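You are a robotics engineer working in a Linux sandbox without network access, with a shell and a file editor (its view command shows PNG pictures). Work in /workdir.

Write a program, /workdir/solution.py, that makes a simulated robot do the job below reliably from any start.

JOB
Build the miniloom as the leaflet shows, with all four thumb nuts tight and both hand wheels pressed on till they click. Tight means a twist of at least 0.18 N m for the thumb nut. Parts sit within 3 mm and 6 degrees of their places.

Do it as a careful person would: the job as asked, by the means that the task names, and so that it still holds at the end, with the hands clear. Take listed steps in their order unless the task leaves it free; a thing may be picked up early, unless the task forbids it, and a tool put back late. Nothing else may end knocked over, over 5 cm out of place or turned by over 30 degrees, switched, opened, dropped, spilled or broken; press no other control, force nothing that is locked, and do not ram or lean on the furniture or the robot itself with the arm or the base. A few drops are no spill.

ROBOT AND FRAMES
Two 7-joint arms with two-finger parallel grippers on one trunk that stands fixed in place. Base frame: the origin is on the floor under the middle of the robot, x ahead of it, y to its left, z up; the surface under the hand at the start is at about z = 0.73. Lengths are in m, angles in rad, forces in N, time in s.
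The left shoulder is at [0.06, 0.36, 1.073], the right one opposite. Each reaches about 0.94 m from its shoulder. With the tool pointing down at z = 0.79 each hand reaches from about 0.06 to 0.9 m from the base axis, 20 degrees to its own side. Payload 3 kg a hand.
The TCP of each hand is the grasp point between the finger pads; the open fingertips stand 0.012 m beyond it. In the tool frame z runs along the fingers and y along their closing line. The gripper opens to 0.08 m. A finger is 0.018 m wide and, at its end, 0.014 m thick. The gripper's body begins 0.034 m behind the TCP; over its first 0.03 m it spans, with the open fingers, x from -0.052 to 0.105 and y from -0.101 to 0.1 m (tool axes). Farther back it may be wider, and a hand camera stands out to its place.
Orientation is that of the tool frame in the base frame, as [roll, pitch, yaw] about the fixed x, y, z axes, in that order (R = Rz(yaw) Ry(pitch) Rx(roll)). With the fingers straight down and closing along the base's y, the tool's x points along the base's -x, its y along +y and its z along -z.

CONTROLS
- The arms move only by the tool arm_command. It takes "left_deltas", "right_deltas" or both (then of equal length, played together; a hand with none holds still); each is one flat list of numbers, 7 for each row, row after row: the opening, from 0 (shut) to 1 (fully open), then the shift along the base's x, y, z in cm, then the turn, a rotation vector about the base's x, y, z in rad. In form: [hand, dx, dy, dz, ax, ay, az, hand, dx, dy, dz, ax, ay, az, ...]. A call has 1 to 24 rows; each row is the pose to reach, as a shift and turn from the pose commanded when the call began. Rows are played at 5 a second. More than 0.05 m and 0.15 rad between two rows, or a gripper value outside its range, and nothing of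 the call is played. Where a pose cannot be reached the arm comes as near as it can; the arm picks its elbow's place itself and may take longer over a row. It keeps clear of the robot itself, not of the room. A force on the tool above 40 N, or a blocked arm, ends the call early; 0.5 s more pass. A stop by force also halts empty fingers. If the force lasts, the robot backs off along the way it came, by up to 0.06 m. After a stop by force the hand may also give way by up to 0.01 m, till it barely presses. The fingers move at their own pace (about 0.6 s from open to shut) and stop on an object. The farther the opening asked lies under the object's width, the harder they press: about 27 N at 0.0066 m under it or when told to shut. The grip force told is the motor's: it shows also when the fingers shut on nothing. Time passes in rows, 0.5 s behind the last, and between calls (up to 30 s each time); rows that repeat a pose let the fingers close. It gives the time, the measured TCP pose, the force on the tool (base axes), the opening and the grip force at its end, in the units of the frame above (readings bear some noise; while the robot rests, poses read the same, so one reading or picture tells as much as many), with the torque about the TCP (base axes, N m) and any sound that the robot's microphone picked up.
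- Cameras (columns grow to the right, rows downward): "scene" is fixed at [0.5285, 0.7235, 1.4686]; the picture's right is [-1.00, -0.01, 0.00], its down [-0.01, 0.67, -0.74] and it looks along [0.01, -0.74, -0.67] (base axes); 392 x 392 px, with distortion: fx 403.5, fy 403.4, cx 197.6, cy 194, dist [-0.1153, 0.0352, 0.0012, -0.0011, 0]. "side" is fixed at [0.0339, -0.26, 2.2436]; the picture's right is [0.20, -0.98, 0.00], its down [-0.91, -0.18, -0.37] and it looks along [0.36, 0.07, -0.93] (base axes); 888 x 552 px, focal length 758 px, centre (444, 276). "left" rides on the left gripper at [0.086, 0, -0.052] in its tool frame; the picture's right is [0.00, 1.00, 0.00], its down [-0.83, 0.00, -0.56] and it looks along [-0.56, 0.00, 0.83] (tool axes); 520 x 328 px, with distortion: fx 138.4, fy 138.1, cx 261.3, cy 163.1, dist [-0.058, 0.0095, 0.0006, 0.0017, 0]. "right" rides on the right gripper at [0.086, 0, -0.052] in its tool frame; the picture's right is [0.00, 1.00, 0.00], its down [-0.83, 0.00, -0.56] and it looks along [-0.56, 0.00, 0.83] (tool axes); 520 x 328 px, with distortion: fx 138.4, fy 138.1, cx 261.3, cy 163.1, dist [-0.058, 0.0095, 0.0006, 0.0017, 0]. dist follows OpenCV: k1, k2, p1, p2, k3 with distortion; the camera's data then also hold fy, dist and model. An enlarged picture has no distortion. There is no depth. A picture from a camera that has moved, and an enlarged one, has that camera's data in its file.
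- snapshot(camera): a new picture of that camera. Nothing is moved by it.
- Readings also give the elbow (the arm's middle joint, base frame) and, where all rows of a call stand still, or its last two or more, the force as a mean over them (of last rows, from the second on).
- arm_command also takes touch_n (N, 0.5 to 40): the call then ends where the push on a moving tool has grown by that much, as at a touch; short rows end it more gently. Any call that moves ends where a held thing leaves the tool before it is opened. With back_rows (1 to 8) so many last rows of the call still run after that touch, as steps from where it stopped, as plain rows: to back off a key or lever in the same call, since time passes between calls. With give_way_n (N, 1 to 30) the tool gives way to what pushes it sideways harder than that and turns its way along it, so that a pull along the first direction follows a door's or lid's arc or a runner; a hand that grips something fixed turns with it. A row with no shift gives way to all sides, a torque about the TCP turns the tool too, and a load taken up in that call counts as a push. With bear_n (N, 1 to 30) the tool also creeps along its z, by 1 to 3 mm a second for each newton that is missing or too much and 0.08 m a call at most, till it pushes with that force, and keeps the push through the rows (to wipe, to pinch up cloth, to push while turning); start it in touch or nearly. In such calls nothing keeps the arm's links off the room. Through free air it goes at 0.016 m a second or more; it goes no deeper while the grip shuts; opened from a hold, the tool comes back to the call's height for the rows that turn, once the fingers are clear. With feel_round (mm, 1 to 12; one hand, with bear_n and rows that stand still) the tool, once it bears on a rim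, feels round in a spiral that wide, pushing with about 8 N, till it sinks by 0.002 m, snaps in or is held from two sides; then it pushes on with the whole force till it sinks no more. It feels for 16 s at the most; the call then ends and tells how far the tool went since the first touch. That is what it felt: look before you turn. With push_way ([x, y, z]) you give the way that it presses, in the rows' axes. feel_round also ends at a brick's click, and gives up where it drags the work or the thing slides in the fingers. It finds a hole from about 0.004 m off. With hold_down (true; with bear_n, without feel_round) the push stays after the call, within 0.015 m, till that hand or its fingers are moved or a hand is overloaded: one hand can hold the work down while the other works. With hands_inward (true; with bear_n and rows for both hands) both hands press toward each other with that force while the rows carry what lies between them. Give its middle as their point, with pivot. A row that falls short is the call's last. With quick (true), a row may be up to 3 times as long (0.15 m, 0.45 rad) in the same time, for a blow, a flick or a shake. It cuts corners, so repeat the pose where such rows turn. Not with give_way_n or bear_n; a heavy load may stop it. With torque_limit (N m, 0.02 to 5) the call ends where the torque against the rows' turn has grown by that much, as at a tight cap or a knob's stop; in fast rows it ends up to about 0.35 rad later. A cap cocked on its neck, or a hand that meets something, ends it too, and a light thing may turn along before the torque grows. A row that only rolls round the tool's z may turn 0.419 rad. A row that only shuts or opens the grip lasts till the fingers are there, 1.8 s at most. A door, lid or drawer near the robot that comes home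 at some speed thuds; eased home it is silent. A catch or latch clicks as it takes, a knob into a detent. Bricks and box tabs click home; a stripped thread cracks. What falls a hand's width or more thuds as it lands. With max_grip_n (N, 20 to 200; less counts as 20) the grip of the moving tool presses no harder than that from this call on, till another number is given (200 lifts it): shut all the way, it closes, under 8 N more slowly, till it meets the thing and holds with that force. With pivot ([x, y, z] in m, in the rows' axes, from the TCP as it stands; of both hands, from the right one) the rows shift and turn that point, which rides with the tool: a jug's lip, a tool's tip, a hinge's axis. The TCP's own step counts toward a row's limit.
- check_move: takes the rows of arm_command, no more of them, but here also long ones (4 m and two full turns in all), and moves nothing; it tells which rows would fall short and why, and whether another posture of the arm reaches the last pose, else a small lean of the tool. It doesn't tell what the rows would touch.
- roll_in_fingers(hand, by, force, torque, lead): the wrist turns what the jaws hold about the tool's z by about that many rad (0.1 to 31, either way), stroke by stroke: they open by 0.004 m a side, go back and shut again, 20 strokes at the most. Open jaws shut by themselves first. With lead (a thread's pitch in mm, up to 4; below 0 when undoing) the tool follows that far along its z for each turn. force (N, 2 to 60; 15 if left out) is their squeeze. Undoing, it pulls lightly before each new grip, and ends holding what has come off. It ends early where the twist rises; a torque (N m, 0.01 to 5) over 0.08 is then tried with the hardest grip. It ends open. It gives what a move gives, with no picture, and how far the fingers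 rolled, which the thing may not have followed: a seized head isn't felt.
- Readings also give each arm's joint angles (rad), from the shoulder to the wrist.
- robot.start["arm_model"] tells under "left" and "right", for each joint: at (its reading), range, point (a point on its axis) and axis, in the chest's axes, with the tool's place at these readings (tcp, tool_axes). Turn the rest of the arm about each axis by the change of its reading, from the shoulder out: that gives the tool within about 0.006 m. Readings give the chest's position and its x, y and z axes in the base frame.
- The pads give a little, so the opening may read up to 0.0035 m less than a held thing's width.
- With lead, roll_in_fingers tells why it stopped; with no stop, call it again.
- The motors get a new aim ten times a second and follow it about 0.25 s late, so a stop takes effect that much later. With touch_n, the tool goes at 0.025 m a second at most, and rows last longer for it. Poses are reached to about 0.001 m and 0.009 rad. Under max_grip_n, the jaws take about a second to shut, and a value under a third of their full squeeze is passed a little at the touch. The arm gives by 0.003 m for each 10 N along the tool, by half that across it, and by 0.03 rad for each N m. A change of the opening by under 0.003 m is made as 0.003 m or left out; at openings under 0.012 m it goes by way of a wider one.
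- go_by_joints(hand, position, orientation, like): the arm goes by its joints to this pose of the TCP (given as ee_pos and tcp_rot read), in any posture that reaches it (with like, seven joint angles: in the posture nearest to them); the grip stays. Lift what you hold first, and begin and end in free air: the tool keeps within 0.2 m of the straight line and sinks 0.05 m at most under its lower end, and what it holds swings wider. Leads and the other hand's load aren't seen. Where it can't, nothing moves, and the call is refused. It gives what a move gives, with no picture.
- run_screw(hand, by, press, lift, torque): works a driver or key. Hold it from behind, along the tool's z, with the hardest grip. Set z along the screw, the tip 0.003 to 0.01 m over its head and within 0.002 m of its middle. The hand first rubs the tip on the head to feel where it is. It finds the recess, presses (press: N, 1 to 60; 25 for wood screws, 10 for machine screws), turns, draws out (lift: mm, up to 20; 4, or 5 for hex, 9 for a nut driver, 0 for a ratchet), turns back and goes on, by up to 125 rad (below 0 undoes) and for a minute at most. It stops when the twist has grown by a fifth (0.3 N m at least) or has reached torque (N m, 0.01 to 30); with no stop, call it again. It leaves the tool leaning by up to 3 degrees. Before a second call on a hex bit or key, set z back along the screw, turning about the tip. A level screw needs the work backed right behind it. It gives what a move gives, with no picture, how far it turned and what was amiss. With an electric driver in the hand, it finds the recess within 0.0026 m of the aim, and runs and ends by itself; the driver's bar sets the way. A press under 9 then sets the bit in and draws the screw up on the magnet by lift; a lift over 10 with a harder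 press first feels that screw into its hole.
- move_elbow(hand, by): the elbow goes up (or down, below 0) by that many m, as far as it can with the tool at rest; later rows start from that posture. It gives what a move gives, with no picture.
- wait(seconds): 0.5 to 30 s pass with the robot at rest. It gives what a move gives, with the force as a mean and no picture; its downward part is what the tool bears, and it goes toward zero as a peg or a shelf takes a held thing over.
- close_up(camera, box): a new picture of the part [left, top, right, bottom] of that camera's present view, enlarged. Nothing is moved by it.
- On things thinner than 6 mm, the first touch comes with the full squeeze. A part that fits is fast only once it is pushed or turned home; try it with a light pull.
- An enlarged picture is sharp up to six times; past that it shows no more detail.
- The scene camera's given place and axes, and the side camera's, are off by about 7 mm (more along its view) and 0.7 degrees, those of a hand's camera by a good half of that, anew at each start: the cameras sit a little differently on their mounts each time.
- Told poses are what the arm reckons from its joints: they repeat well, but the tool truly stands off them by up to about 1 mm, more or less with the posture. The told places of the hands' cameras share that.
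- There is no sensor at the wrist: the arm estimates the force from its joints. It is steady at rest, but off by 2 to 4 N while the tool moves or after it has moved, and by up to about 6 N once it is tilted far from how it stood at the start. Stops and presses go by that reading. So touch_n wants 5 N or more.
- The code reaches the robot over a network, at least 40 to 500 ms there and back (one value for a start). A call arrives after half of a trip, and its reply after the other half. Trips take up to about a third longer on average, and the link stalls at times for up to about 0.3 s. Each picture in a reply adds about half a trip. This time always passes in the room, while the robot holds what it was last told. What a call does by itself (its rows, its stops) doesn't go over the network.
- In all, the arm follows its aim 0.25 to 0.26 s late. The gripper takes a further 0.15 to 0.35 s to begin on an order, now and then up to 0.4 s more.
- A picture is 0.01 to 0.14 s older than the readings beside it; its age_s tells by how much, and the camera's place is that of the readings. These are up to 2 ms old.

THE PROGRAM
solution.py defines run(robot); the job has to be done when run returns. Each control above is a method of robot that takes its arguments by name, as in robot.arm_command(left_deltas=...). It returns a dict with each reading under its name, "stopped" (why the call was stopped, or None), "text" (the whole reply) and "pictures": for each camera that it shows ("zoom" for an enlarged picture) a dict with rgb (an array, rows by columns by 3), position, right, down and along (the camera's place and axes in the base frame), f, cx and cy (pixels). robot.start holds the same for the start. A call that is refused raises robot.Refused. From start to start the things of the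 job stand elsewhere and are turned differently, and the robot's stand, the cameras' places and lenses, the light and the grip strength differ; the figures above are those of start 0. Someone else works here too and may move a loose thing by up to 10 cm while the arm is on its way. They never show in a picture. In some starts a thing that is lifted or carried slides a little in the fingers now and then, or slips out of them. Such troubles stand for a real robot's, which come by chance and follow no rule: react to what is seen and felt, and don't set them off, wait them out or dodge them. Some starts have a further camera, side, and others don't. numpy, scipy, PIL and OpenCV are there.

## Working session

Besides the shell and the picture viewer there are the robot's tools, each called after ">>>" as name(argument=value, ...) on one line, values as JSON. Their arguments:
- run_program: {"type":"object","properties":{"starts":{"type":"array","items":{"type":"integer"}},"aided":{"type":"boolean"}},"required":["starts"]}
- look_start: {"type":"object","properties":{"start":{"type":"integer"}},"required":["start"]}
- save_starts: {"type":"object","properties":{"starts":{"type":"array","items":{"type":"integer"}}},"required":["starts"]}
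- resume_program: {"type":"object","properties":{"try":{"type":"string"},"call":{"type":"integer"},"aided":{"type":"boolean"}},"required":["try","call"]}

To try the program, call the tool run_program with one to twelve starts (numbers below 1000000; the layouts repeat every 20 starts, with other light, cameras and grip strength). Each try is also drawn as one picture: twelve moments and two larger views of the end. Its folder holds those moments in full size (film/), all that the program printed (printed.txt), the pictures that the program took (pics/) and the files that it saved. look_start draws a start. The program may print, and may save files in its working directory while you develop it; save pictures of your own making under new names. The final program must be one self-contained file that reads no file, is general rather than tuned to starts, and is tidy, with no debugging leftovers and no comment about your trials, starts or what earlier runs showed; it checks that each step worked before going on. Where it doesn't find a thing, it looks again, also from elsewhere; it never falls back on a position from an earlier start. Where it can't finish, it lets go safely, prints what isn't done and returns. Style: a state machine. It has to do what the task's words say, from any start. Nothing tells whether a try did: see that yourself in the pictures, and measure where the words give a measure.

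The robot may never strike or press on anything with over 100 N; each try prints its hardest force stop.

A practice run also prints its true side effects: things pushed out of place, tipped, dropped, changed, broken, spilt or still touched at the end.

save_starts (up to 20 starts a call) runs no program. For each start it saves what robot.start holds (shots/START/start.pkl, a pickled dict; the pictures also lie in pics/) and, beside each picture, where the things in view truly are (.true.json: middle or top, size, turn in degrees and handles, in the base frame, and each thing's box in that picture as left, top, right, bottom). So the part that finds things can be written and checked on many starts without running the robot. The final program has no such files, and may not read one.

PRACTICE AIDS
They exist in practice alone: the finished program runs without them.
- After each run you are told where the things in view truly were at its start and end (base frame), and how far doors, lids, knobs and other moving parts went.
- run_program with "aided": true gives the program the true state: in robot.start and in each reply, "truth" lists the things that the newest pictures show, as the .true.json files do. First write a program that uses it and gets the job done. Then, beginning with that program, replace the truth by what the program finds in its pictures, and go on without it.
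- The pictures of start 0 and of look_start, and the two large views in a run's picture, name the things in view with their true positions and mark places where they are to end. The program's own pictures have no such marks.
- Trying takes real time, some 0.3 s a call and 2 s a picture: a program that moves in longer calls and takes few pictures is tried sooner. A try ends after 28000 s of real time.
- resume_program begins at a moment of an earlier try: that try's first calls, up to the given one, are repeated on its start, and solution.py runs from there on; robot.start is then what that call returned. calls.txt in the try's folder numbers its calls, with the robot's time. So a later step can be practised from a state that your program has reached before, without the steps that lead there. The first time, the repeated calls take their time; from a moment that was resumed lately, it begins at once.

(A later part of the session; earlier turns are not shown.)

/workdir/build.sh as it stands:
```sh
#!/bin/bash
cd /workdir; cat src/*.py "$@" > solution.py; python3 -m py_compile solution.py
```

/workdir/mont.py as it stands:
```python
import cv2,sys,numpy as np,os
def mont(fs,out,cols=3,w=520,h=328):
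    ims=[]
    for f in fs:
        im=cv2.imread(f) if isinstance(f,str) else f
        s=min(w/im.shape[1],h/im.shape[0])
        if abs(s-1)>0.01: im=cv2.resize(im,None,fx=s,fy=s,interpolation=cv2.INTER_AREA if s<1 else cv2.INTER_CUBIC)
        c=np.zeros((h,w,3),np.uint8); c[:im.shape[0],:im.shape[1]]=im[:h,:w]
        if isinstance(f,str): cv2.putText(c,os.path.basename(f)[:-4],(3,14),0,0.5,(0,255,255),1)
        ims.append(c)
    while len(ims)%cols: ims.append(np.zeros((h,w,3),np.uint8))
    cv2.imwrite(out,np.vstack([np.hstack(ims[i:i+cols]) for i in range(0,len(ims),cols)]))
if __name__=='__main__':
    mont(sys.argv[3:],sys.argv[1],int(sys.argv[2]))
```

View /workdir/runs/037_start210/film.png

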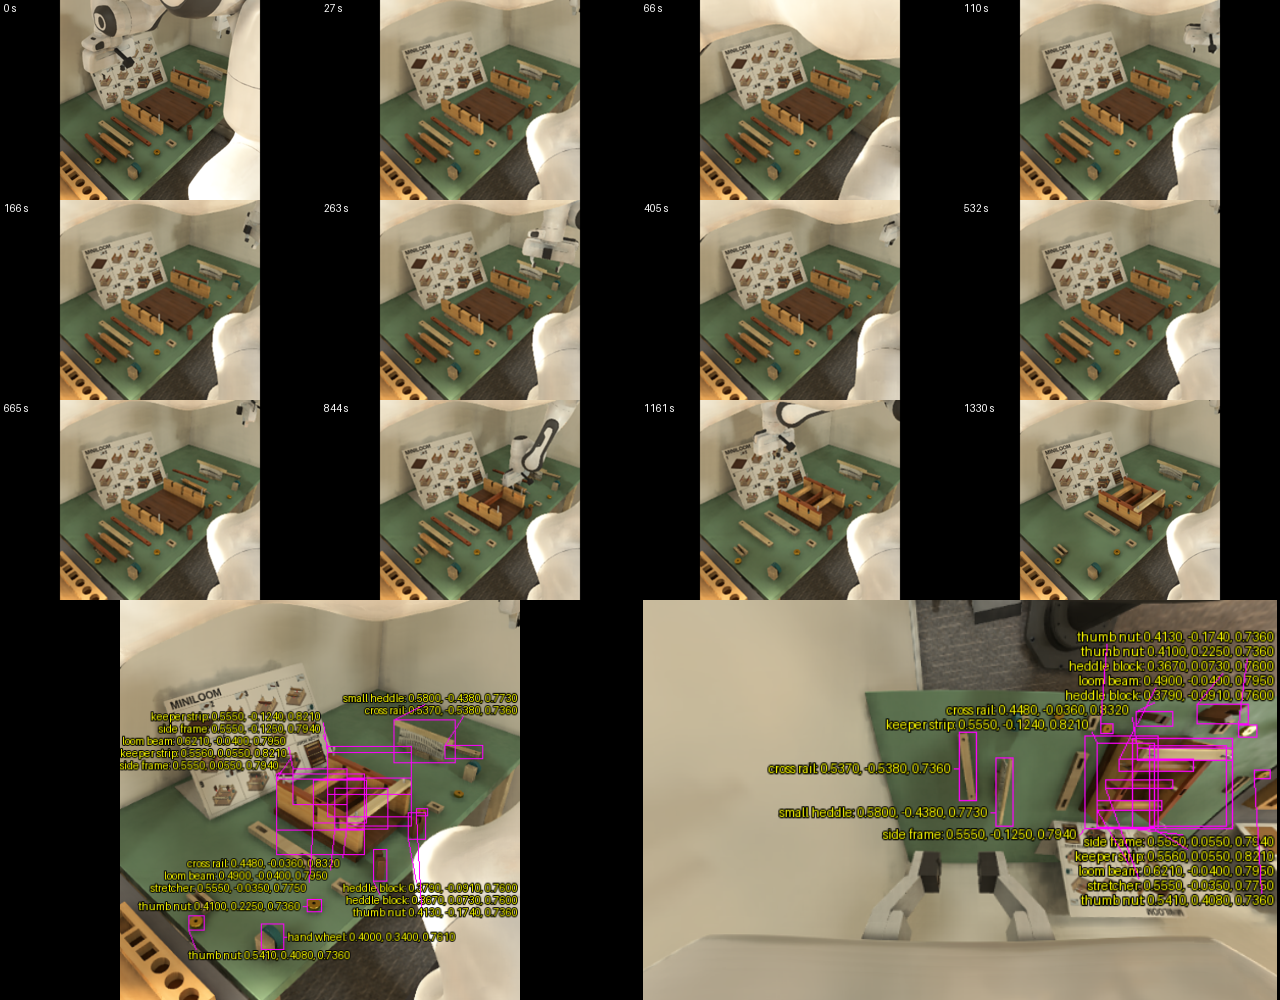

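```bash
cd /workdir; cat runs/037_start210/printed.txt; ls runs/037_start210; cut -c1-170 runs/037_start210/calls.txt | sed -n '300,500p'; cat res.sh; cat x_dev.py; cat dev.py
```

```text
lift: stopped in row 6 (right hand): the held thing left the tool; the commanded pose is now the measured one
not fitted: rail, nut, nut, nut, nut, wheel, wheel, block, block, heddle
calls.txt
film
film.png
pics
printed.txt
solution.py
300 821.4 s close_up
301 825.6 s arm_command
302 825.8 s close_up
303 829.8 s arm_command
304 831.6 s go_by_joints
305 834.8 s arm_command
306 835.0 s close_up
307 835.5 s check_move
308 835.8 s check_move
309 838.3 s arm_command
310 838.5 s close_up
311 842.0 s arm_command
312 844.3 s arm_command
313 846.0 s arm_command
314 847.9 s arm_command
315 852.9 s arm_command
316 854.6 s go_by_joints
317 856.1 s arm_command
318 856.3 s close_up
319 858.6 s arm_command
320 858.8 s close_up
321 860.1 s arm_command
322 864.1 s arm_command
323 866.1 s arm_command
324 868.6 s arm_command
325 868.9 s close_up
326 873.1 s arm_command
327 873.3 s check_move
328 873.6 s check_move
329 879.6 s arm_command
330 881.5 s arm_command
331 881.7 s close_up
332 885.5 s arm_command
333 888.6 s arm_command
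334 890.5 s arm_command
335 892.4 s arm_command
336 896.9 s arm_command
337 898.5 s arm_command
338 898.7 s close_up
339 901.0 s arm_command
340 901.2 s close_up
341 902.5 s arm_command
342 906.4 s arm_command
343 909.0 s arm_command
344 911.5 s arm_command
345 911.7 s close_up
346 912.3 s check_move
347 912.6 s check_move
348 916.5 s arm_command
349 918.6 s arm_command
350 918.8 s close_up
351 922.5 s arm_command
352 924.8 s arm_command
353 926.7 s arm_command
354 928.6 s arm_command
355 932.0 s arm_command
356 932.2 s close_up
357 934.5 s arm_command
358 934.7 s close_up
359 936.0 s arm_command
360 941.1 s arm_command
361 941.3 s close_up
362 945.0 s arm_command
363 947.1 s arm_command
364 949.6 s arm_command
365 949.9 s close_up
366 954.8 s arm_command
367 956.3 s move_elbow
368 957.9 s go_by_joints
369 958.2 s check_move
370 958.4 s check_move
371 963.9 s arm_command
372 965.9 s arm_command
373 967.4 s arm_command
374 967.6 s close_up
375 971.0 s arm_command
376 973.3 s arm_command
377 975.2 s arm_command
378 976.9 s arm_command
379 978.8 s arm_command
380 980.5 s arm_command
381 985.8 s arm_command
382 989.2 s arm_command
383 991.4 s go_by_joints
384 991.6 s close_up
385 994.5 s arm_command
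386 994.7 s close_up
387 997.5 s arm_command
388 997.8 s close_up
389 1001.0 s arm_command
390 1001.2 s close_up
391 1031.5 s check_move
392 1031.8 s check_move
393 1035.7 s arm_command
394 1037.2 s arm_command
395 1037.4 s close_up
396 1042.9 s arm_command
397 1046.2 s arm_command
398 1047.9 s go_by_joints
399 1048.1 s close_up
400 1051.0 s arm_command
401 1051.2 s close_up
402 1054.2 s arm_command
403 1054.5 s close_up
404 1057.7 s arm_command
405 1057.9 s close_up
406 1088.3 s check_move
407 1088.5 s check_move
408 1092.6 s arm_command
409 1093.9 s arm_command
410 1094.2 s close_up
411 1097.4 s arm_command
412 1099.7 s arm_command
413 1101.8 s arm_command
414 1103.8 s arm_command
415 1108.5 s arm_command
416 1109.6 s arm_command
417 1109.8 s close_up
418 1112.1 s arm_command
419 1112.3 s close_up
420 1113.6 s arm_command
421 1118.7 s arm_command
422 1119.0 s close_up
423 1122.6 s arm_command
424 1125.0 s arm_command
425 1127.5 s arm_command
426 1127.7 s close_up
427 1131.7 s arm_command
428 1133.5 s go_by_joints
429 1136.6 s arm_command
430 1136.8 s close_up
431 1139.3 s arm_command
432 1139.5 s close_up
433 1142.1 s arm_command
434 1143.8 s go_by_joints
435 1144.0 s close_up
436 1146.5 s arm_command
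437 1146.7 s close_up
438 1150.6 s arm_command
439 1152.5 s go_by_joints
440 1156.6 s arm_command
441 1158.6 s go_by_joints
442 1158.8 s close_up
443 1161.4 s arm_command
444 1161.7 s close_up
445 1164.5 s arm_command
446 1164.7 s close_up
447 1167.2 s arm_command
448 1167.4 s close_up
449 1170.0 s arm_command
450 1170.2 s close_up
451 1172.8 s arm_command
452 1173.1 s close_up
453 1206.5 s arm_command
454 1206.7 s close_up
455 1209.6 s arm_command
456 1209.8 s close_up
457 1212.8 s arm_command
458 1214.3 s move_elbow
459 1214.5 s close_up
460 1217.8 s arm_command
461 1219.4 s go_by_joints
462 1219.6 s close_up
463 1245.1 s arm_command
464 1246.4 s arm_command
465 1247.7 s move_elbow
466 1248.0 s close_up
467 1250.8 s arm_command
468 1251.0 s close_up
469 1254.1 s arm_command
470 1254.3 s close_up
471 1257.5 s arm_command
472 1259.0 s move_elbow
473 1259.2 s close_up
474 1282.8 s arm_command
475 1283.0 s check_move
476 1283.2 s check_move
477 1287.9 s arm_command
478 1288.1 s close_up
479 1291.5 s arm_command
480 1293.8 s arm_command
481 1295.9 s arm_command
482 1297.8 s arm_command
483 1302.6 s arm_command
484 1304.7 s go_by_joints
485 1305.8 s arm_command
486 1306.0 s close_up
487 1308.3 s arm_command
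488 1308.5 s close_up
489 1309.8 s arm_command
490 1315.0 s arm_command
491 1315.2 s close_up
492 1318.2 s arm_command
493 1320.6 s arm_command
494 1323.1 s arm_command
495 1323.3 s close_up
496 1328.3 s arm_command
497 1330.1 s go_by_joints
#!/bin/bash
# res.sh RUNDIR CALL [extra files]: build a solution that resumes from a saved state
cd /workdir; python3 -c "
import zlib,base64,sys
print('RESUME=(%d,%r)'%(int('$2'),base64.b64encode(zlib.compress(open('runs/$1/s%03d.pkl'%int('$2'),'rb').read())).decode()))" > /tmp/res.py; shift; shift; ./build.sh x_dev.py /tmp/res.py "$@"


# ======== dev hooks
import pickle,time,zlib,base64
DEV={'calls':0,'n':0,'t':time.time(),'reply':{}}
def r1(x,n=1): return np.round(np.asarray(x,float),n).tolist()
class Spy:
    def __init__(s,r): s._r=r; s.start=r.start; s.Refused=r.Refused
    def __getattr__(s,n):
        def f(**k):
            DEV['calls']+=1; r=getattr(s._r,n)(**k)
            if n in('close_up','snapshot'): DEV['meta']={a:b for a,b in list(r['pictures'].values())[-1].items() if a!='rgb'}; DEV['meta']['truth']=r.get('truth')
            if 'time_s' in r: DEV['reply']=r
            if r.get('stopped'): log('   stop:',r['stopped'][:110])
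            if 'feel_round' in k: log('   feel:',' | '.join(l for l in r['text'].split('\n') if not l.startswith(('left','right_','time_s','chest','right joints')))[:400])
            if r.get('stopped') and DEV['B'].held is not None: log('      at',r1((np.array(r[DEV['B'].arm.hand+'_ee_pos'])-DEV['B'].goal()[:3,3])*1e3))
            if 'out of reach' in r['text']: log('   reach:',[l for l in r['text'].split('\n') if 'out of reach' in l][0][:250])
            if n=='check_move' and 'fall short' in r['text']: log('   check:',r['text'][:260])
            for l in r['text'].split('\n'):
                if any(w in l for w in ('sound','click','thud','crack','hear')): log('   heard:',l[:200])
            return r
        return f
LOG=open('log.txt','w')
def log(*a): print(*a,file=LOG,flush=True)
def draw(name,views,bodies,others=()):
    ims=[]
    for v in views:
        s=min(780/v.rgb.shape[1],492/v.rgb.shape[0]); im=cv2.resize(v.rgb[...,::-1].astype(np.uint8),None,fx=s,fy=s,interpolation=cv2.INTER_CUBIC)
        bl=v.blockers; v.blockers=bl[:2]; bs=bl[2:]+bodies
        for i,(sh,T) in enumerate(bs):
            e=Edges(v,sh,T,[b for k,b in enumerate(bs) if k!=i]+list(others))
            for p,o in zip(v.project(carry(T,sh.points[e.index]))[0],e.outline): cv2.circle(im,tuple(int(x) for x in ((p+.5)*s-.5)*16),14,((255,0,255) if i==0 else (255,0,0)) if o else (255,255,0),-1,cv2.LINE_AA,4)
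        v.blockers=bl; c=np.zeros((492,780,3),np.uint8); c[:im.shape[0],:im.shape[1]]=im[:492,:780]; ims.append(c)
    cv2.imwrite(f"o{DEV['calls']:03d}_{name}.jpg",np.hstack(ims))
_locate,_fit_held,_fit_loom,_step=Scene.locate,fit_held,fit_loom,Builder.step
def locate(S,kind,frame,spread):
    x=_locate(S,kind,frame,spread)
    if DEV['state'] in('inspect','check'):
        log('   locate',kind,r1([x.sure,x.fit.quality,x.support],2),r1(step_between(frame,x.frame)*1e3)); draw(kind,S.views[:2],[(SHAPES[kind],x.frame)],S.known)
    return x
Scene.locate=locate; _bo=Scene.best_of
def bo(S,kind,frames,upright):
    x=_bo(S,kind,frames,upright)
    if x and x.sure>.4 and DEV['B'].job:
        log('   cand',kind,upright,r1([x.sure,x.fit.quality,x.support],2),r1(x.frame[:3,3]*1e3,0),r1(x.frame[2,:3],2))
        if x.sure>LIKELY: draw('found_'+kind,S.nearest(x.frame[:3,3])[:2],[(SHAPES[kind],x.frame)],S.known)
    return x
Scene.best_of=bo
def fit_held(part,held,tool,views,others):
    F=_fit_held(part,held,tool,views,others); log('   held',r1([F.quality,F.weakest],2),F.count,r1(step_between(held,F.frame)*1e3)); return F
def fit_loom(bench,views,spread,plate):
    F=_fit_loom(bench,views,spread,plate); log('   loom',r1([F.quality,F.weakest],2),F.count,r1(step_between(bench.origin,F.frame)*1e3))
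    draw('loom',views[-2:],[(bench.plate.shape,F.frame)]+[(p.shape,F.frame@p.seat) for p in bench.fitted]); return F
class Pk(pickle.Pickler):
    def persistent_id(s,o):
        if isinstance(o,Spy): return ('robot',)
        if isinstance(o,type) and globals().get(o.__name__) is o and o.__name__!='Rotation': return ('class',o.__name__)
        if isinstance(o,Shape) and o in SHAPES.values(): return ('shape',next(k for k,v in SHAPES.items() if v is o))
        if isinstance(o,np.ndarray) and o.size>20000: return ('zeros',o.shape)
def unpk(f,robot):
    class U(pickle.Unpickler):
        def persistent_load(s,p): return robot if p[0]=='robot' else globals()[p[1]] if p[0]=='class' else SHAPES[p[1]] if p[0]=='shape' else np.zeros(p[1],np.float32)
    return U(f).load()
def dstep(B,state):
    n=state.__name__; DEV['B']=B; DEV['state']=n; j=B.job; x=''
    if j:
        for st in (j.source,j.target,(j.sequel or j).target): st.__dict__.pop('crowd',None)
    with open(f"s{DEV['calls']:03d}.pkl",'wb') as f: Pk(f).dump((B,n))
    if n=='approach':
        g=j.grasp.tool; x=f"== {j.hand} {j.kind} mid {inverse(g)[0,3]*1e3:.0f} pitch {np.degrees(np.arcsin(g[2,0])):.0f} cost {j.cost:.1f} from {r1((j.part.centre-B.bench.origin[:3,3])*1e3,0)} to {r1((j.target.frame[:3,3]-B.bench.origin[:3,3])*1e3,0)} {'HANDOVER' if j.sequel else 'ASIDE' if j.target.seat is None else ''}"
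    elif B.held is not None and n not in('lift','carry','recover','withdraw'): x=f"short {B.shortfall():.1f} err {r1(step_between(B.goal(B.shortfall()),B.arm.pose)*1e3)} F {r1(B.arm.force)} w {B.arm.width*1e3:.1f}"
    if n in('screw','regrip','release') and j.kind=='nut': x+=f" h {B.height:.1f} proofs {B.proofs} roll {B.arm.roll:.1f} gf {DEV['reply'][B.arm.hand+'_gripper_force']}"
    if n in('inspect','insert','thread','recover') and hasattr(B.arm,'joints'): x+=f" q {r1(B.arm.joints)}"
    log(f"{DEV['calls']} t{DEV['reply'].get('time_s',0):.0f} r{time.time()-DEV['t']:.0f} {n}",x)
    if STOP(B,n): return None
    def guarded():
        try: return state()
        except MISRECKONINGS:
            import traceback; log('   CRASH',traceback.format_exc()); print('CRASH'); raise
    guarded.__name__=n
    out=_step(B,state if n=='finish' else guarded)
    if n in('survey','search'): log('   MISSING',[k for k in SEATS if B.bench.unfound(k)],len(B.leads))
    return out
Builder.step=dstep
_look=Arm.look
def look(a,*p,**k):
    v=_look(a,*p,**k)
    with open('looks.pkl','ab') as f: pickle.dump((DEV['calls'],DEV['meta'],a.mount,a.pose,a.width),f)
    return v
Arm.look=look
def STOP(B,n): return False
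RESUME=None
def EXP(B,n): return getattr(B,n)
def run(robot):
    robot=Spy(robot)
    if RESUME is None: return Builder(robot).run()
    import io
    B,n=unpk(io.BytesIO(zlib.decompress(base64.b64decode(RESUME[1]))),robot); DEV['calls']=RESUME[0]; DEV['B']=B
    state=EXP(B,n)
    while state: state=B.step(state)
def st(B,tag='',a=None):
    r=DEV['reply']; a=a or B.arm; print(tag,f"t{r['time_s']:.0f} r{time.time()-DEV['t']:.0f} short {B.shortfall():.1f} err {r1(step_between(B.goal(B.shortfall()),B.arm.pose)*1e3)} F {r1(a.force)} T {r[a.hand+'_wrist_torque']} w {a.width*1e3:.1f}")
def txt(): t=DEV['reply']['text']; print('  >>',' | '.join(l for l in t.split('\n') if not l.startswith(('left_','right_','time_s','chest','Waits')))[:700])
import glob,json,os,sys
for _f in sorted(glob.glob('/workdir/src/*.py')): exec(compile(open(_f).read(),_f,'exec'))
from mont import mont
def pic(f):
    j=json.load(open(f[:-3]+'json')); j['rgb']=cv2.imread(f)[...,::-1].copy(); return j
def ray(v,px):
    d=np.r_[(np.array(px)-v.centre)/v.focal,1]; return v.camera[:3,:3]@d
def hit(v,px,axis,val):
    d=ray(v,px); return v.eye+d*(val-v.eye[axis])/d[axis]
def overlay(v,bodies,s=2,others=()):
    im=cv2.resize(v.rgb[...,::-1].astype(np.uint8),None,fx=s,fy=s,interpolation=cv2.INTER_CUBIC)
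    for i,(sh,T) in enumerate(bodies):
        e=Edges(v,sh,T,[b for k,b in enumerate(bodies) if k!=i]+list(others))
        px=v.project(carry(T,sh.points[e.index]))[0]
        for p,o in zip(px,e.outline): cv2.circle(im,tuple(np.int32(((p+.5)*s-.5)*16)),12,(255,0,255) if o else (255,255,0),-1,cv2.LINE_AA,4)
    return im
def ortho(v,origin,u,w,ur,wr,ppm=4,grid=10):
    a=np.arange(ur[0]*ppm,ur[1]*ppm)/ppm; b=np.arange(wr[1]*ppm,wr[0]*ppm,-1)/ppm
    P=np.array(origin)+MM*(a[None,:,None]*np.array(u)+b[:,None,None]*np.array(w))
    px,ok=v.project(P); im=(sample(v.rgb,px)*ok[...,None])[...,::-1].astype(np.uint8).copy(); o=im.copy()
    for i,x in enumerate(a):
        if x%grid==0: o[:,i]=255; cv2.putText(im,f'{x:.0f}',(i+1,10),0,0.33,(0,255,255),1) if x%(2*grid)==0 else 0
    for i,x in enumerate(b):
        if x%grid==0: o[i]=255; cv2.putText(im,f'{x:.0f}',(1,i-1),0,0.33,(0,255,255),1)
    return cv2.addWeighted(im,0.8,o,0.2,0)
import pickle
Grasp.rough=False
def state(run,call):
    class U(pickle.Unpickler):
        def persistent_load(s,p): return None if p[0]=='robot' else globals()[p[1]] if p[0]=='class' else SHAPES[p[1]] if p[0]=='shape' else np.zeros(p[1],np.float32)
    return U(open(glob.glob(f'/workdir/runs/{run}*/s{call:03d}.pkl')[0],'rb')).load()[0]
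def r1(x,n=1): return np.round(np.asarray(x,float),n).tolist()
CAM=pose((.086,0,-.052),np.array([[0,1,0],[-.829,0,-.559],[-.559,0,.829]]).T)
def views_of(run,a,b,B,hands=None):
    d=glob.glob(f'/workdir/runs/{run}*')[0]; out=[]
    if os.path.exists(d+'/looks.pkl'):
        f=open(d+'/looks.pkl','rb'); L=[]
        while f.peek(1): L.append(pickle.load(f))
        J={f:json.load(open(f)) for f in glob.glob(d+'/pics/*.json') if 'true' not in f}
        for n,meta,mount,tool,width in L:
            if a<n<=b:
                f=min(J,key=lambda f:length(np.subtract(J[f]['position'],meta['position']))+abs(J[f]['cx']-meta['cx'])+abs(J[f].get('age_s',0)-meta.get('age_s',0))+length(np.subtract(J[f]['right'],meta['right'])))
                v=View(pic(f[:-4]+'png'),mount,[(fingers(round(width*1e3)),tool),(PALM_BODY,tool)]); v.n=n; out.append(v)
        return out
    calls=[int(l.split()[0]) for l in open(d+'/calls.txt') if 'close_up' in l or 'snapshot' in l]
    for n,f in zip(calls,sorted(f for f in glob.glob(d+'/pics/*.png') if '/000_' not in f)):
        if a<n<=b:
            v=View(pic(f)); tool=v.told@inverse(CAM); h={'L':'left','R':'right'}[hands[len(out)]]
            v.remount(B.arms[h].mount); v.blockers=[(fingers(80),tool),(PALM_BODY,tool)]; v.n=n; out.append(v)
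    return out
KN={'side frame':'frame','keeper strip':'keeper','cross rail':'rail','loom beam':'beam','heddle block':'block','stretcher':'stretcher','small heddle':'heddle','thumb nut':'nut','hand wheel':'wheel'}
def true_body(t):
    k=KN[t['name']]; yaw=t['yaw']+{'frame':90,'keeper':90,'beam':-90,'block':90,'wheel':180}.get(k,0)
    R=turn(Z*np.radians(yaw)); c=SHAPES[k].corners; mid=(c.min(0)+c.max(0))/2
    b=Body(k,pose(np.array(t['centre'])-R@mid,R)); b.t=t; return b
def looks(run):
    f=open(glob.glob(f'/workdir/runs/{run}*')[0]+'/looks.pkl','rb'); L=[]
    while f.peek(1): L.append(pickle.load(f))
    return L
def truth_of(run,a,b):
    T={(t['name'],tuple(np.round(t['centre'],2))):t for n,m,*_ in looks(run) if a<n<=b for t in m['truth'] or () if t['name'] in KN}
    return [true_body(t) for t in T.values()]
def steps(run):
    return [(int(l.split()[0]),l.split()[3]) for l in open(glob.glob(f'/workdir/runs/{run}*')[0]+'/log.txt') if l[:1].isdigit()]
def spans(run,name):
    S=steps(run); return [(a,b) for (a,n),(b,_) in zip(S,S[1:]) if n==name]
def tile(ims,cols,w,out='pics/a.jpg'):
    ims=[cv2.resize(i,(w,int(w*ims[0].shape[0]/ims[0].shape[1])),interpolation=cv2.INTER_AREA) for i in ims]; ims+=[ims[0]*0]*(-len(ims)%cols)
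    cv2.imwrite('/workdir/'+out,np.vstack([np.hstack(ims[i:i+cols]) for i in range(0,len(ims),cols)]))
bgr=lambda v:v.rgb[...,::-1].astype(np.uint8)
```

```bash
cd /workdir && ls runs/037_start210/pics | head -40; ls runs/037_start210/pics | wc -l; grep -n close_up runs/037_start210/calls.txt | head -130 | awk '{printf "%s(%s) ", $1,$2}'; echo; sed -n 110,200p src/c_vision.py; cat src/d_arm.py
```

```text
000_left.json
000_left.png
000_right.json
000_right.png
000_scene.json
000_scene.png
000_side.json
000_side.png
005_zoom.json
005_zoom.png
008_zoom.json
008_zoom.png
010_zoom.json
010_zoom.png
013_zoom.json
013_zoom.png
015_zoom.json
015_zoom.png
022_zoom.json
022_zoom.png
025_zoom.json
025_zoom.png
027_zoom.json
027_zoom.png
030_zoom.json
030_zoom.png
034_zoom.json
034_zoom.png
036_zoom.json
036_zoom.png
039_zoom.json
039_zoom.png
041_zoom.json
041_zoom.png
048_zoom.json
048_zoom.png
050_zoom.json
050_zoom.png
053_zoom.json
053_zoom.png
320
4:4(8.1) 6:6(12.4) 8:8(16.3) 10:10(18.9) 12:12(22.2) 17:17(36.4) 19:19(40.2) 21:21(42.9) 23:23(46.2) 26:26(52.3) 28:28(55.2) 30:30(58.6) 32:32(62.0) 37:37(74.0) 39:39(76.7) 41:41(79.7) 43:43(82.5) 45:45(85.5) 47:47(88.4) 49:49(110.0) 51:51(113.0) 54:54(117.4) 57:57(122.2) 61:61(159.6) 63:63(162.7) 66:66(167.3) 69:69(172.1) 72:72(202.6) 74:74(205.6) 76:76(208.7) 79:79(213.8) 84:84(253.5) 86:86(256.6) 88:88(259.7) 92:92(265.9) 97:97(300.2) 99:99(303.3) 101:101(306.4) 104:104(311.3) 106:106(328.1) 108:108(330.9) 110:110(333.8) 112:112(336.5) 116:116(347.3) 118:118(350.1) 120:120(353.8) 122:122(356.4) 124:124(359.3) 126:126(362.0) 132:132(392.6) 135:135(401.7) 137:137(404.8) 140:140(409.2) 143:143(414.1) 146:146(440.6) 148:148(443.4) 150:150(446.4) 152:152(449.9) 157:157(461.9) 159:159(464.7) 161:161(467.6) 163:163(470.4) 165:165(473.3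) 167:167(476.1) 169:169(495.0) 172:172(499.4) 175:175(503.9) 178:178(508.8) 182:182(539.3) 184:184(542.1) 186:186(544.8) 188:188(547.6) 194:194(561.9) 196:196(564.5) 198:198(567.5) 200:200(570.4) 202:202(573.4) 204:204(576.2) 206:206(596.0) 208:208(599.1) 211:211(603.6) 214:214(608.4) 218:218(631.5) 225:225(645.1) 227:227(649.0) 233:233(659.7) 240:240(676.6) 243:243(686.4) 245:245(689.5) 247:247(692.8) 250:250(697.7) 253:253(721.6) 255:255(724.7) 257:257(727.8) 260:260(732.8) 264:264(752.9) 271:271(766.8) 273:273(770.7) 278:278(779.8) 285:285(790.9) 292:292(805.9) 294:294(809.0) 300:300(821.4) 302:302(825.8) 306:306(835.0) 310:310(838.5) 318:318(856.3) 320:320(858.8) 325:325(868.9) 331:331(881.7) 338:338(898.7) 340:340(901.2) 345:345(911.7) 350:350(918.8) 356:356(932.2) 358:358(934.7) 361:361(941.3) 365:365(949.9) 374:374(967.6) 384:384(991.6) 386:386(994.7) 388:388(997.8) 390:390(1001.2) 395:395(1037.4) 399:399(1048.1) 401:401(1051.2) 403:403(1054.5) 405:405(1057.9) 410:410(1094.2) 417:417(1109.8) 
        doubt = np.hypot(0.3 * pixel, 0.04 * MM) if fine else np.hypot(pixel, 0.5 * MM)
        return points, across, miss, trust / doubt ** 2


def robust_step(rows, miss, weight, scale, stiffness, strayed):
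    """A least-squares step that sheds outliers; a prior pulls back what has strayed."""
    step = np.zeros(rows.shape[1])
    for width in (2 * scale, scale, scale, scale):
        share = weight / (1 + ((miss - rows @ step) / width) ** 2) ** 2
        weighted = rows * share[:, None]
        step = np.linalg.solve(weighted.T @ rows + np.diag(stiffness), weighted.T @ miss - stiffness * strayed)
    return step


class Fit:
    """The outcome of fitting shapes to pictures. `quality` is the share of their outline
    that the pictures confirm, `weakest` that share for the worst confirmed direction."""

    def __init__(self, frame, matches, slack):
        self.frame, self.quality, self.weakest, self.count = frame, 0.0, 0.0, 0
        if not matches:
            return
        _, across, miss, pixel, strength = (np.concatenate(column) for column in zip(*matches))
        self.count = len(miss)
        if self.count < 10:
            return
        good = np.clip(strength / 0.06 - 0.5, 0, 1) * np.exp(-(miss / (slack * MM + 0.6 * pixel)) ** 4)
        self.quality = good.mean()
        bearing = (across @ frame[:3, :3]) ** 2
        self.weakest = ((good @ bearing + 0.3) / (bearing.sum(0) + 0.6)).min()

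    @property
    def merit(self):
        return self.quality + self.weakest


def fit(members, frame, views, others, freedom, reaches, axes=np.eye(3), expected=None, slack=0.6, fine=False):
    """Fits rigidly joined (shape, place) members to the views, starting at `frame`.
    `freedom` is the spread allowed (3 x mm, 3 x degrees, along `axes`) about `expected`;
    `reaches` are the search widths (mm), round by round; `slack` (mm) is how far off an edge still counts."""
    expected = frame if expected is None else expected
    stiffness = 1 / np.r_[np.array(freedom[:3]) * MM, np.radians(freedom[3:])] ** 2
    both = np.kron(np.eye(2), axes)

    def gather():
        placed = [(shape, frame @ place) for shape, place in members]
        found = [(Edges(view, *placed[i], placed[:i] + placed[i + 1:] + list(others)), members[i][1])
                 for view in views for i in range(len(members))]
        return [(edges, place) for edges, place in found if len(edges.index)]

    seen, seen_at = gather(), frame
    for reach in reaches:
        if not seen:
            break
        points, across, miss, weight = (np.concatenate(column) for column in zip(
            *[edges.equations(frame @ place, reach * MM, fine) for edges, place in seen]))
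        rows = np.hstack([across, np.cross(points - frame[:3, 3], across)]) @ both
        step = robust_step(rows, miss, 0.3 * weight, max(0.4 * reach, 0.5) * MM, stiffness,
                           step_between(expected, frame) @ both)
        frame = nudged(frame, both @ step)
        if length(step_between(seen_at, frame) * (1, 1, 1, 0.05, 0.05, 0.05)) > 3 * MM:
            seen, seen_at = gather(), frame
    return Fit(frame, [[column[edges.outline] for column in edges.match(frame @ place, (1.4 + slack) * MM)]
                       for edges, place in seen], slack)


def fit_mount(views, plate):
    """Finds how a hand's camera truly sits, and the plate, from views with the wrist turned.
    Returns how well the worst view agrees, the mount and the plate."""
    mount, expected = np.eye(4), plate
    stiffness = 1 / np.array([0.02, 0.02, 1e-5, 1e-5, 1e-5, 0.1] + [0.004] * 3 + [0.007] * 3) ** 2
    for reach in np.geomspace(22, 1.5, 14):
        rows, misses, weights = [], [], []
        for view in views:
            view.remount(mount)
            points, across, miss, weight = Edges(view, SHAPES['base'], plate, ()).equations(plate, reach * MM)
            told = view.told[:3, :3]
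            rows.append(np.hstack([across, np.cross(points - plate[:3, 3], across),
                                   -across @ told, -np.cross(points - view.eye, across) @ told]))
            misses.append(miss)
            weights.append(weight)
        step = robust_step(np.vstack(rows), np.concatenate(misses), 0.1 * np.concatenate(weights),
                           0.5 * reach * MM, stiffness,
                           np.r_[step_between(expected, plate), step_between(np.eye(4), mount)])
        plate, mount = nudged(plate, step[:6]), nudged(mount, step[6:])
    return min(fit([(SHAPES['base'], ALONE)], plate, [view], (), [1] * 6, ()).quality for view in views), mount, plate


# ---------------------------------------------------------------- the arms

SHOULDERS = {'left': np.array([0.06, 0.36, 1.073]), 'right': np.array([0.06, -0.36, 1.073])}
SIDES = {'left': 1, 'right': -1}
PARKED = {'left': pose((0.32, 0.70, 1.12), DOWN), 'right': pose((0.42, -0.56, 1.14), DOWN)}
WRIST_MIDDLE, WRIST_SWING = -0.785, 2.7
FLANGE = 0.207


def reach_margin(hand, tool):
    """How far (m) a tool pose lies inside the arm's reach; the wrist's roll counts 0.1 m a radian."""
    out = (tool[:3, 3] - FLANGE * tool[:3, 2] - SHOULDERS[hand]) @ tool[:3, :3]
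    span = np.hypot(out[2], np.hypot(out[0], out[1]) - 0.088)
    roll = wrap(SIDES[hand] * np.arctan2(-out[1], -out[0]) - WRIST_MIDDLE)
    return min(0.71 - span, 0.5 * (span - 0.215), 0.1 * (WRIST_SWING - abs(roll)))


def wrist_margin(hand, tool):
    """About how far (rad) the wrist could still bend back at a tool pose."""
    out = (tool[:3, 3] - FLANGE * tool[:3, 2] - SHOULDERS[hand]) @ tool[:3, :3]
    across = np.hypot(out[0], out[1]) - 0.088
    span = np.hypot(out[2], across)
    return np.arctan2(across, out[2]) - np.arccos(min((0.0476 + span ** 2) / (0.786 * span), 1)) + 0.364


def eased(hand, tool):
    """The tool pose, or one a little farther out if it is too near to the shoulder."""
    away = unit((carry(tool, -FLANGE * Z) - SHOULDERS[hand]) * (1, 1, 0))
    return shifted(tool, away * max((0, 0.015, 0.03), key=lambda far: min(
        reach_margin(hand, shifted(tool, far * away)), 0) - 0.1 * far))


def lean_and_yaw(hand, tool):
    """Splits a tool pose into a lean and a yaw, the yaw counted the way the wrist can go."""
    along = tool[:3, 2]
    lean = unit(np.cross(-Z, along)) * np.arccos(np.clip(-along[2], -1, 1))
    level = turn(-lean) @ tool[:3, :3] @ DOWN
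    out = tool[:3, 3] - FLANGE * along - SHOULDERS[hand]
    middle = np.arctan2(out[1], out[0]) + SIDES[hand] * WRIST_MIDDLE
    return lean, middle + wrap(np.arctan2(level[1, 0], level[0, 0]) - middle)


def between(hand, first, second, stride, swing=0.13):
    """Poses from the first (left out) to the second in even steps."""
    (lean0, yaw0), (lean1, yaw1) = lean_and_yaw(hand, first), lean_and_yaw(hand, second)
    if abs(wrap(yaw1 - yaw0)) < 0.1 and length(second[:2, 3] - first[:2, 3]) < 0.05:
        yaw1 = yaw0 + wrap(yaw1 - yaw0)
    shift = second[:3, 3] - first[:3, 3]
    count = int(np.ceil(max(length(shift) / stride, np.hypot(length(lean1 - lean0), yaw1 - yaw0) / swing, 1e-3)))
    return [pose(first[:3, 3] + share * shift,
                 turn(lean0 + share * (lean1 - lean0)) @ turn(Z * (yaw0 + share * (yaw1 - yaw0))) @ DOWN)
            for share in np.arange(1, count + 1) / count]


def through(hand, corners, stride, swing=0.13, dwell=0):
    """Even steps through the corners (the first left out), repeating each corner `dwell` times."""
    return [step for first, second in zip(corners, corners[1:])
            for step in between(hand, first, second, stride, swing) + [second] * dwell]


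class Arm:
    """One arm with its gripper and camera. Moves count from the measured pose, which evens out sag."""

    def __init__(self, robot, hand):
        self.robot, self.hand = robot, hand
        self.opening, self.mount, self.sounds = FULL_OPENING, np.eye(4), ''
        self.read(robot.start)
        self.lens = View(robot.start['pictures'][hand])
        self.lens_tool = self.pose

    def read(self, reply):
        """Takes in a reply and returns why its call was stopped, or None."""
        self.sounds += ' '.join(line for line in reply['text'].splitlines() if line.startswith('heard'))
        self.joints = np.array(reply[self.hand + '_joint angles'])
        self.roll = SIDES[self.hand] * (WRIST_MIDDLE - self.joints[6])
        self.pose = pose(reply[self.hand + '_ee_pos'],
                         Rotation.from_euler('xyz', reply[self.hand + '_tcp_rot']).as_matrix())
        self.width = reply[self.hand + '_grip_width']
        self.force, self.torque = (np.array(reply[self.hand + name]) for name in ('_force', '_wrist_torque'))
        return reply.get('stopped')

    def rows(self, origin, poses):
        rows, last = [], np.zeros(3)
        for step in (step_between(origin, target) for target in poses):
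            last = min((step[3:] + whole * 2 * np.pi * unit(step[3:]) for whole in (0, -1, 1)),
                       key=lambda rotation: length(rotation - last))
            rows += [self.opening / FULL_OPENING, *(100 * step[:3]), *last]
        return {self.hand + '_deltas': [float(value) for value in rows]}

    def play(self, poses, **options):
        """Runs through the poses and returns why it stopped short, or None."""
        origin = self.pose
        for first in range(0, len(poses), 22):
            batch = poses[first:first + 22]
            stopped = self.read(self.robot.arm_command(**self.rows(origin, batch), **options))
            origin = batch[-1]
            if stopped:
                return stopped
            if length(step_between(origin, self.pose) * (1, 1, 1, 0.2, 0.2, 0.2)) > 0.025:
                return 'the arm fell short'
        return None

    def move(self, *corners, stride=0.04, **options):
        return self.play(through(self.hand, [self.pose, *corners], stride, dwell=1), **options)

    def twist(self, angle, sink=0.0, swing=0.41, **options):
        """Lowers the upright tool by `sink`, then turns it clockwise as seen from above."""
        steps = np.linspace(0, -angle, int(abs(angle) / swing) + 2)
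        return self.play([nudged(self.pose, np.r_[-sink * Z, step * Z]) for step in steps], **options)

    @property
    def elbow_out(self):
        return abs(np.sin(self.joints[1]) * np.sin(self.joints[2])) > 0.35

    def raise_elbow(self):
        """Brings the elbow back up if it has swung out to the side."""
        if self.elbow_out:
            with contextlib.suppress(self.robot.Refused):
                self.read(self.robot.move_elbow(hand=self.hand, by=0.4))

    def straighten(self):
        """In free air: untwists the shoulder and the upper arm."""
        self.raise_elbow()
        if abs(self.joints[2]) > 0.4:
            out, like = carry(self.pose, -FLANGE * Z) - SHOULDERS[self.hand], self.joints.copy()
            like[[0, 1, 2, 4]] = -SIDES[self.hand] * np.arctan2(out[1], out[0]), like[1] * np.cos(like[2]), 0, 0
            with contextlib.suppress(self.robot.Refused):
                self.read(self.robot.go_by_joints(
                    hand=self.hand, position=self.pose[:3, 3].tolist(), like=like.tolist(),
                    orientation=Rotation.from_matrix(self.pose[:3, :3]).as_euler('xyz').tolist()))

    def can_follow(self, corners):
        steps = through(self.hand, [self.pose, *corners], 1.0, 1.2)
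        try:
            return 'fall short' not in self.robot.check_move(**self.rows(self.pose, steps[:24]))['text']
        except self.robot.Refused:
            return False

    def grip(self, opening):
        self.opening = min(opening, FULL_OPENING)
        self.play([self.pose] * 4)

    def holds(self, width, or_less=False):
        """Whether the shut fingers stand as far apart as on a thing that many mm wide."""
        return (3 if or_less else width - 4.5) < self.width / MM < width + 2.5 + 3 * or_less

    def window(self, points):
        """The part of the camera's picture that shows the points."""
        pixels = self.lens.project(carry(self.lens_tool @ inverse(self.pose), points))[0]
        size = np.array(self.lens.rgb.shape[1::-1])
        low = np.clip(pixels.min(0) - 12, 0, size - 70)
        return np.r_[low, np.clip(pixels.max(0) + 12, low + 70, size)]

    def look(self, window):
        picture = self.robot.close_up(camera=self.hand, box=[int(value) for value in window])['pictures']['zoom']
        return View(picture, self.mount, [(fingers(round(self.width / MM)), self.pose), (PALM_BODY, self.pose)])
```

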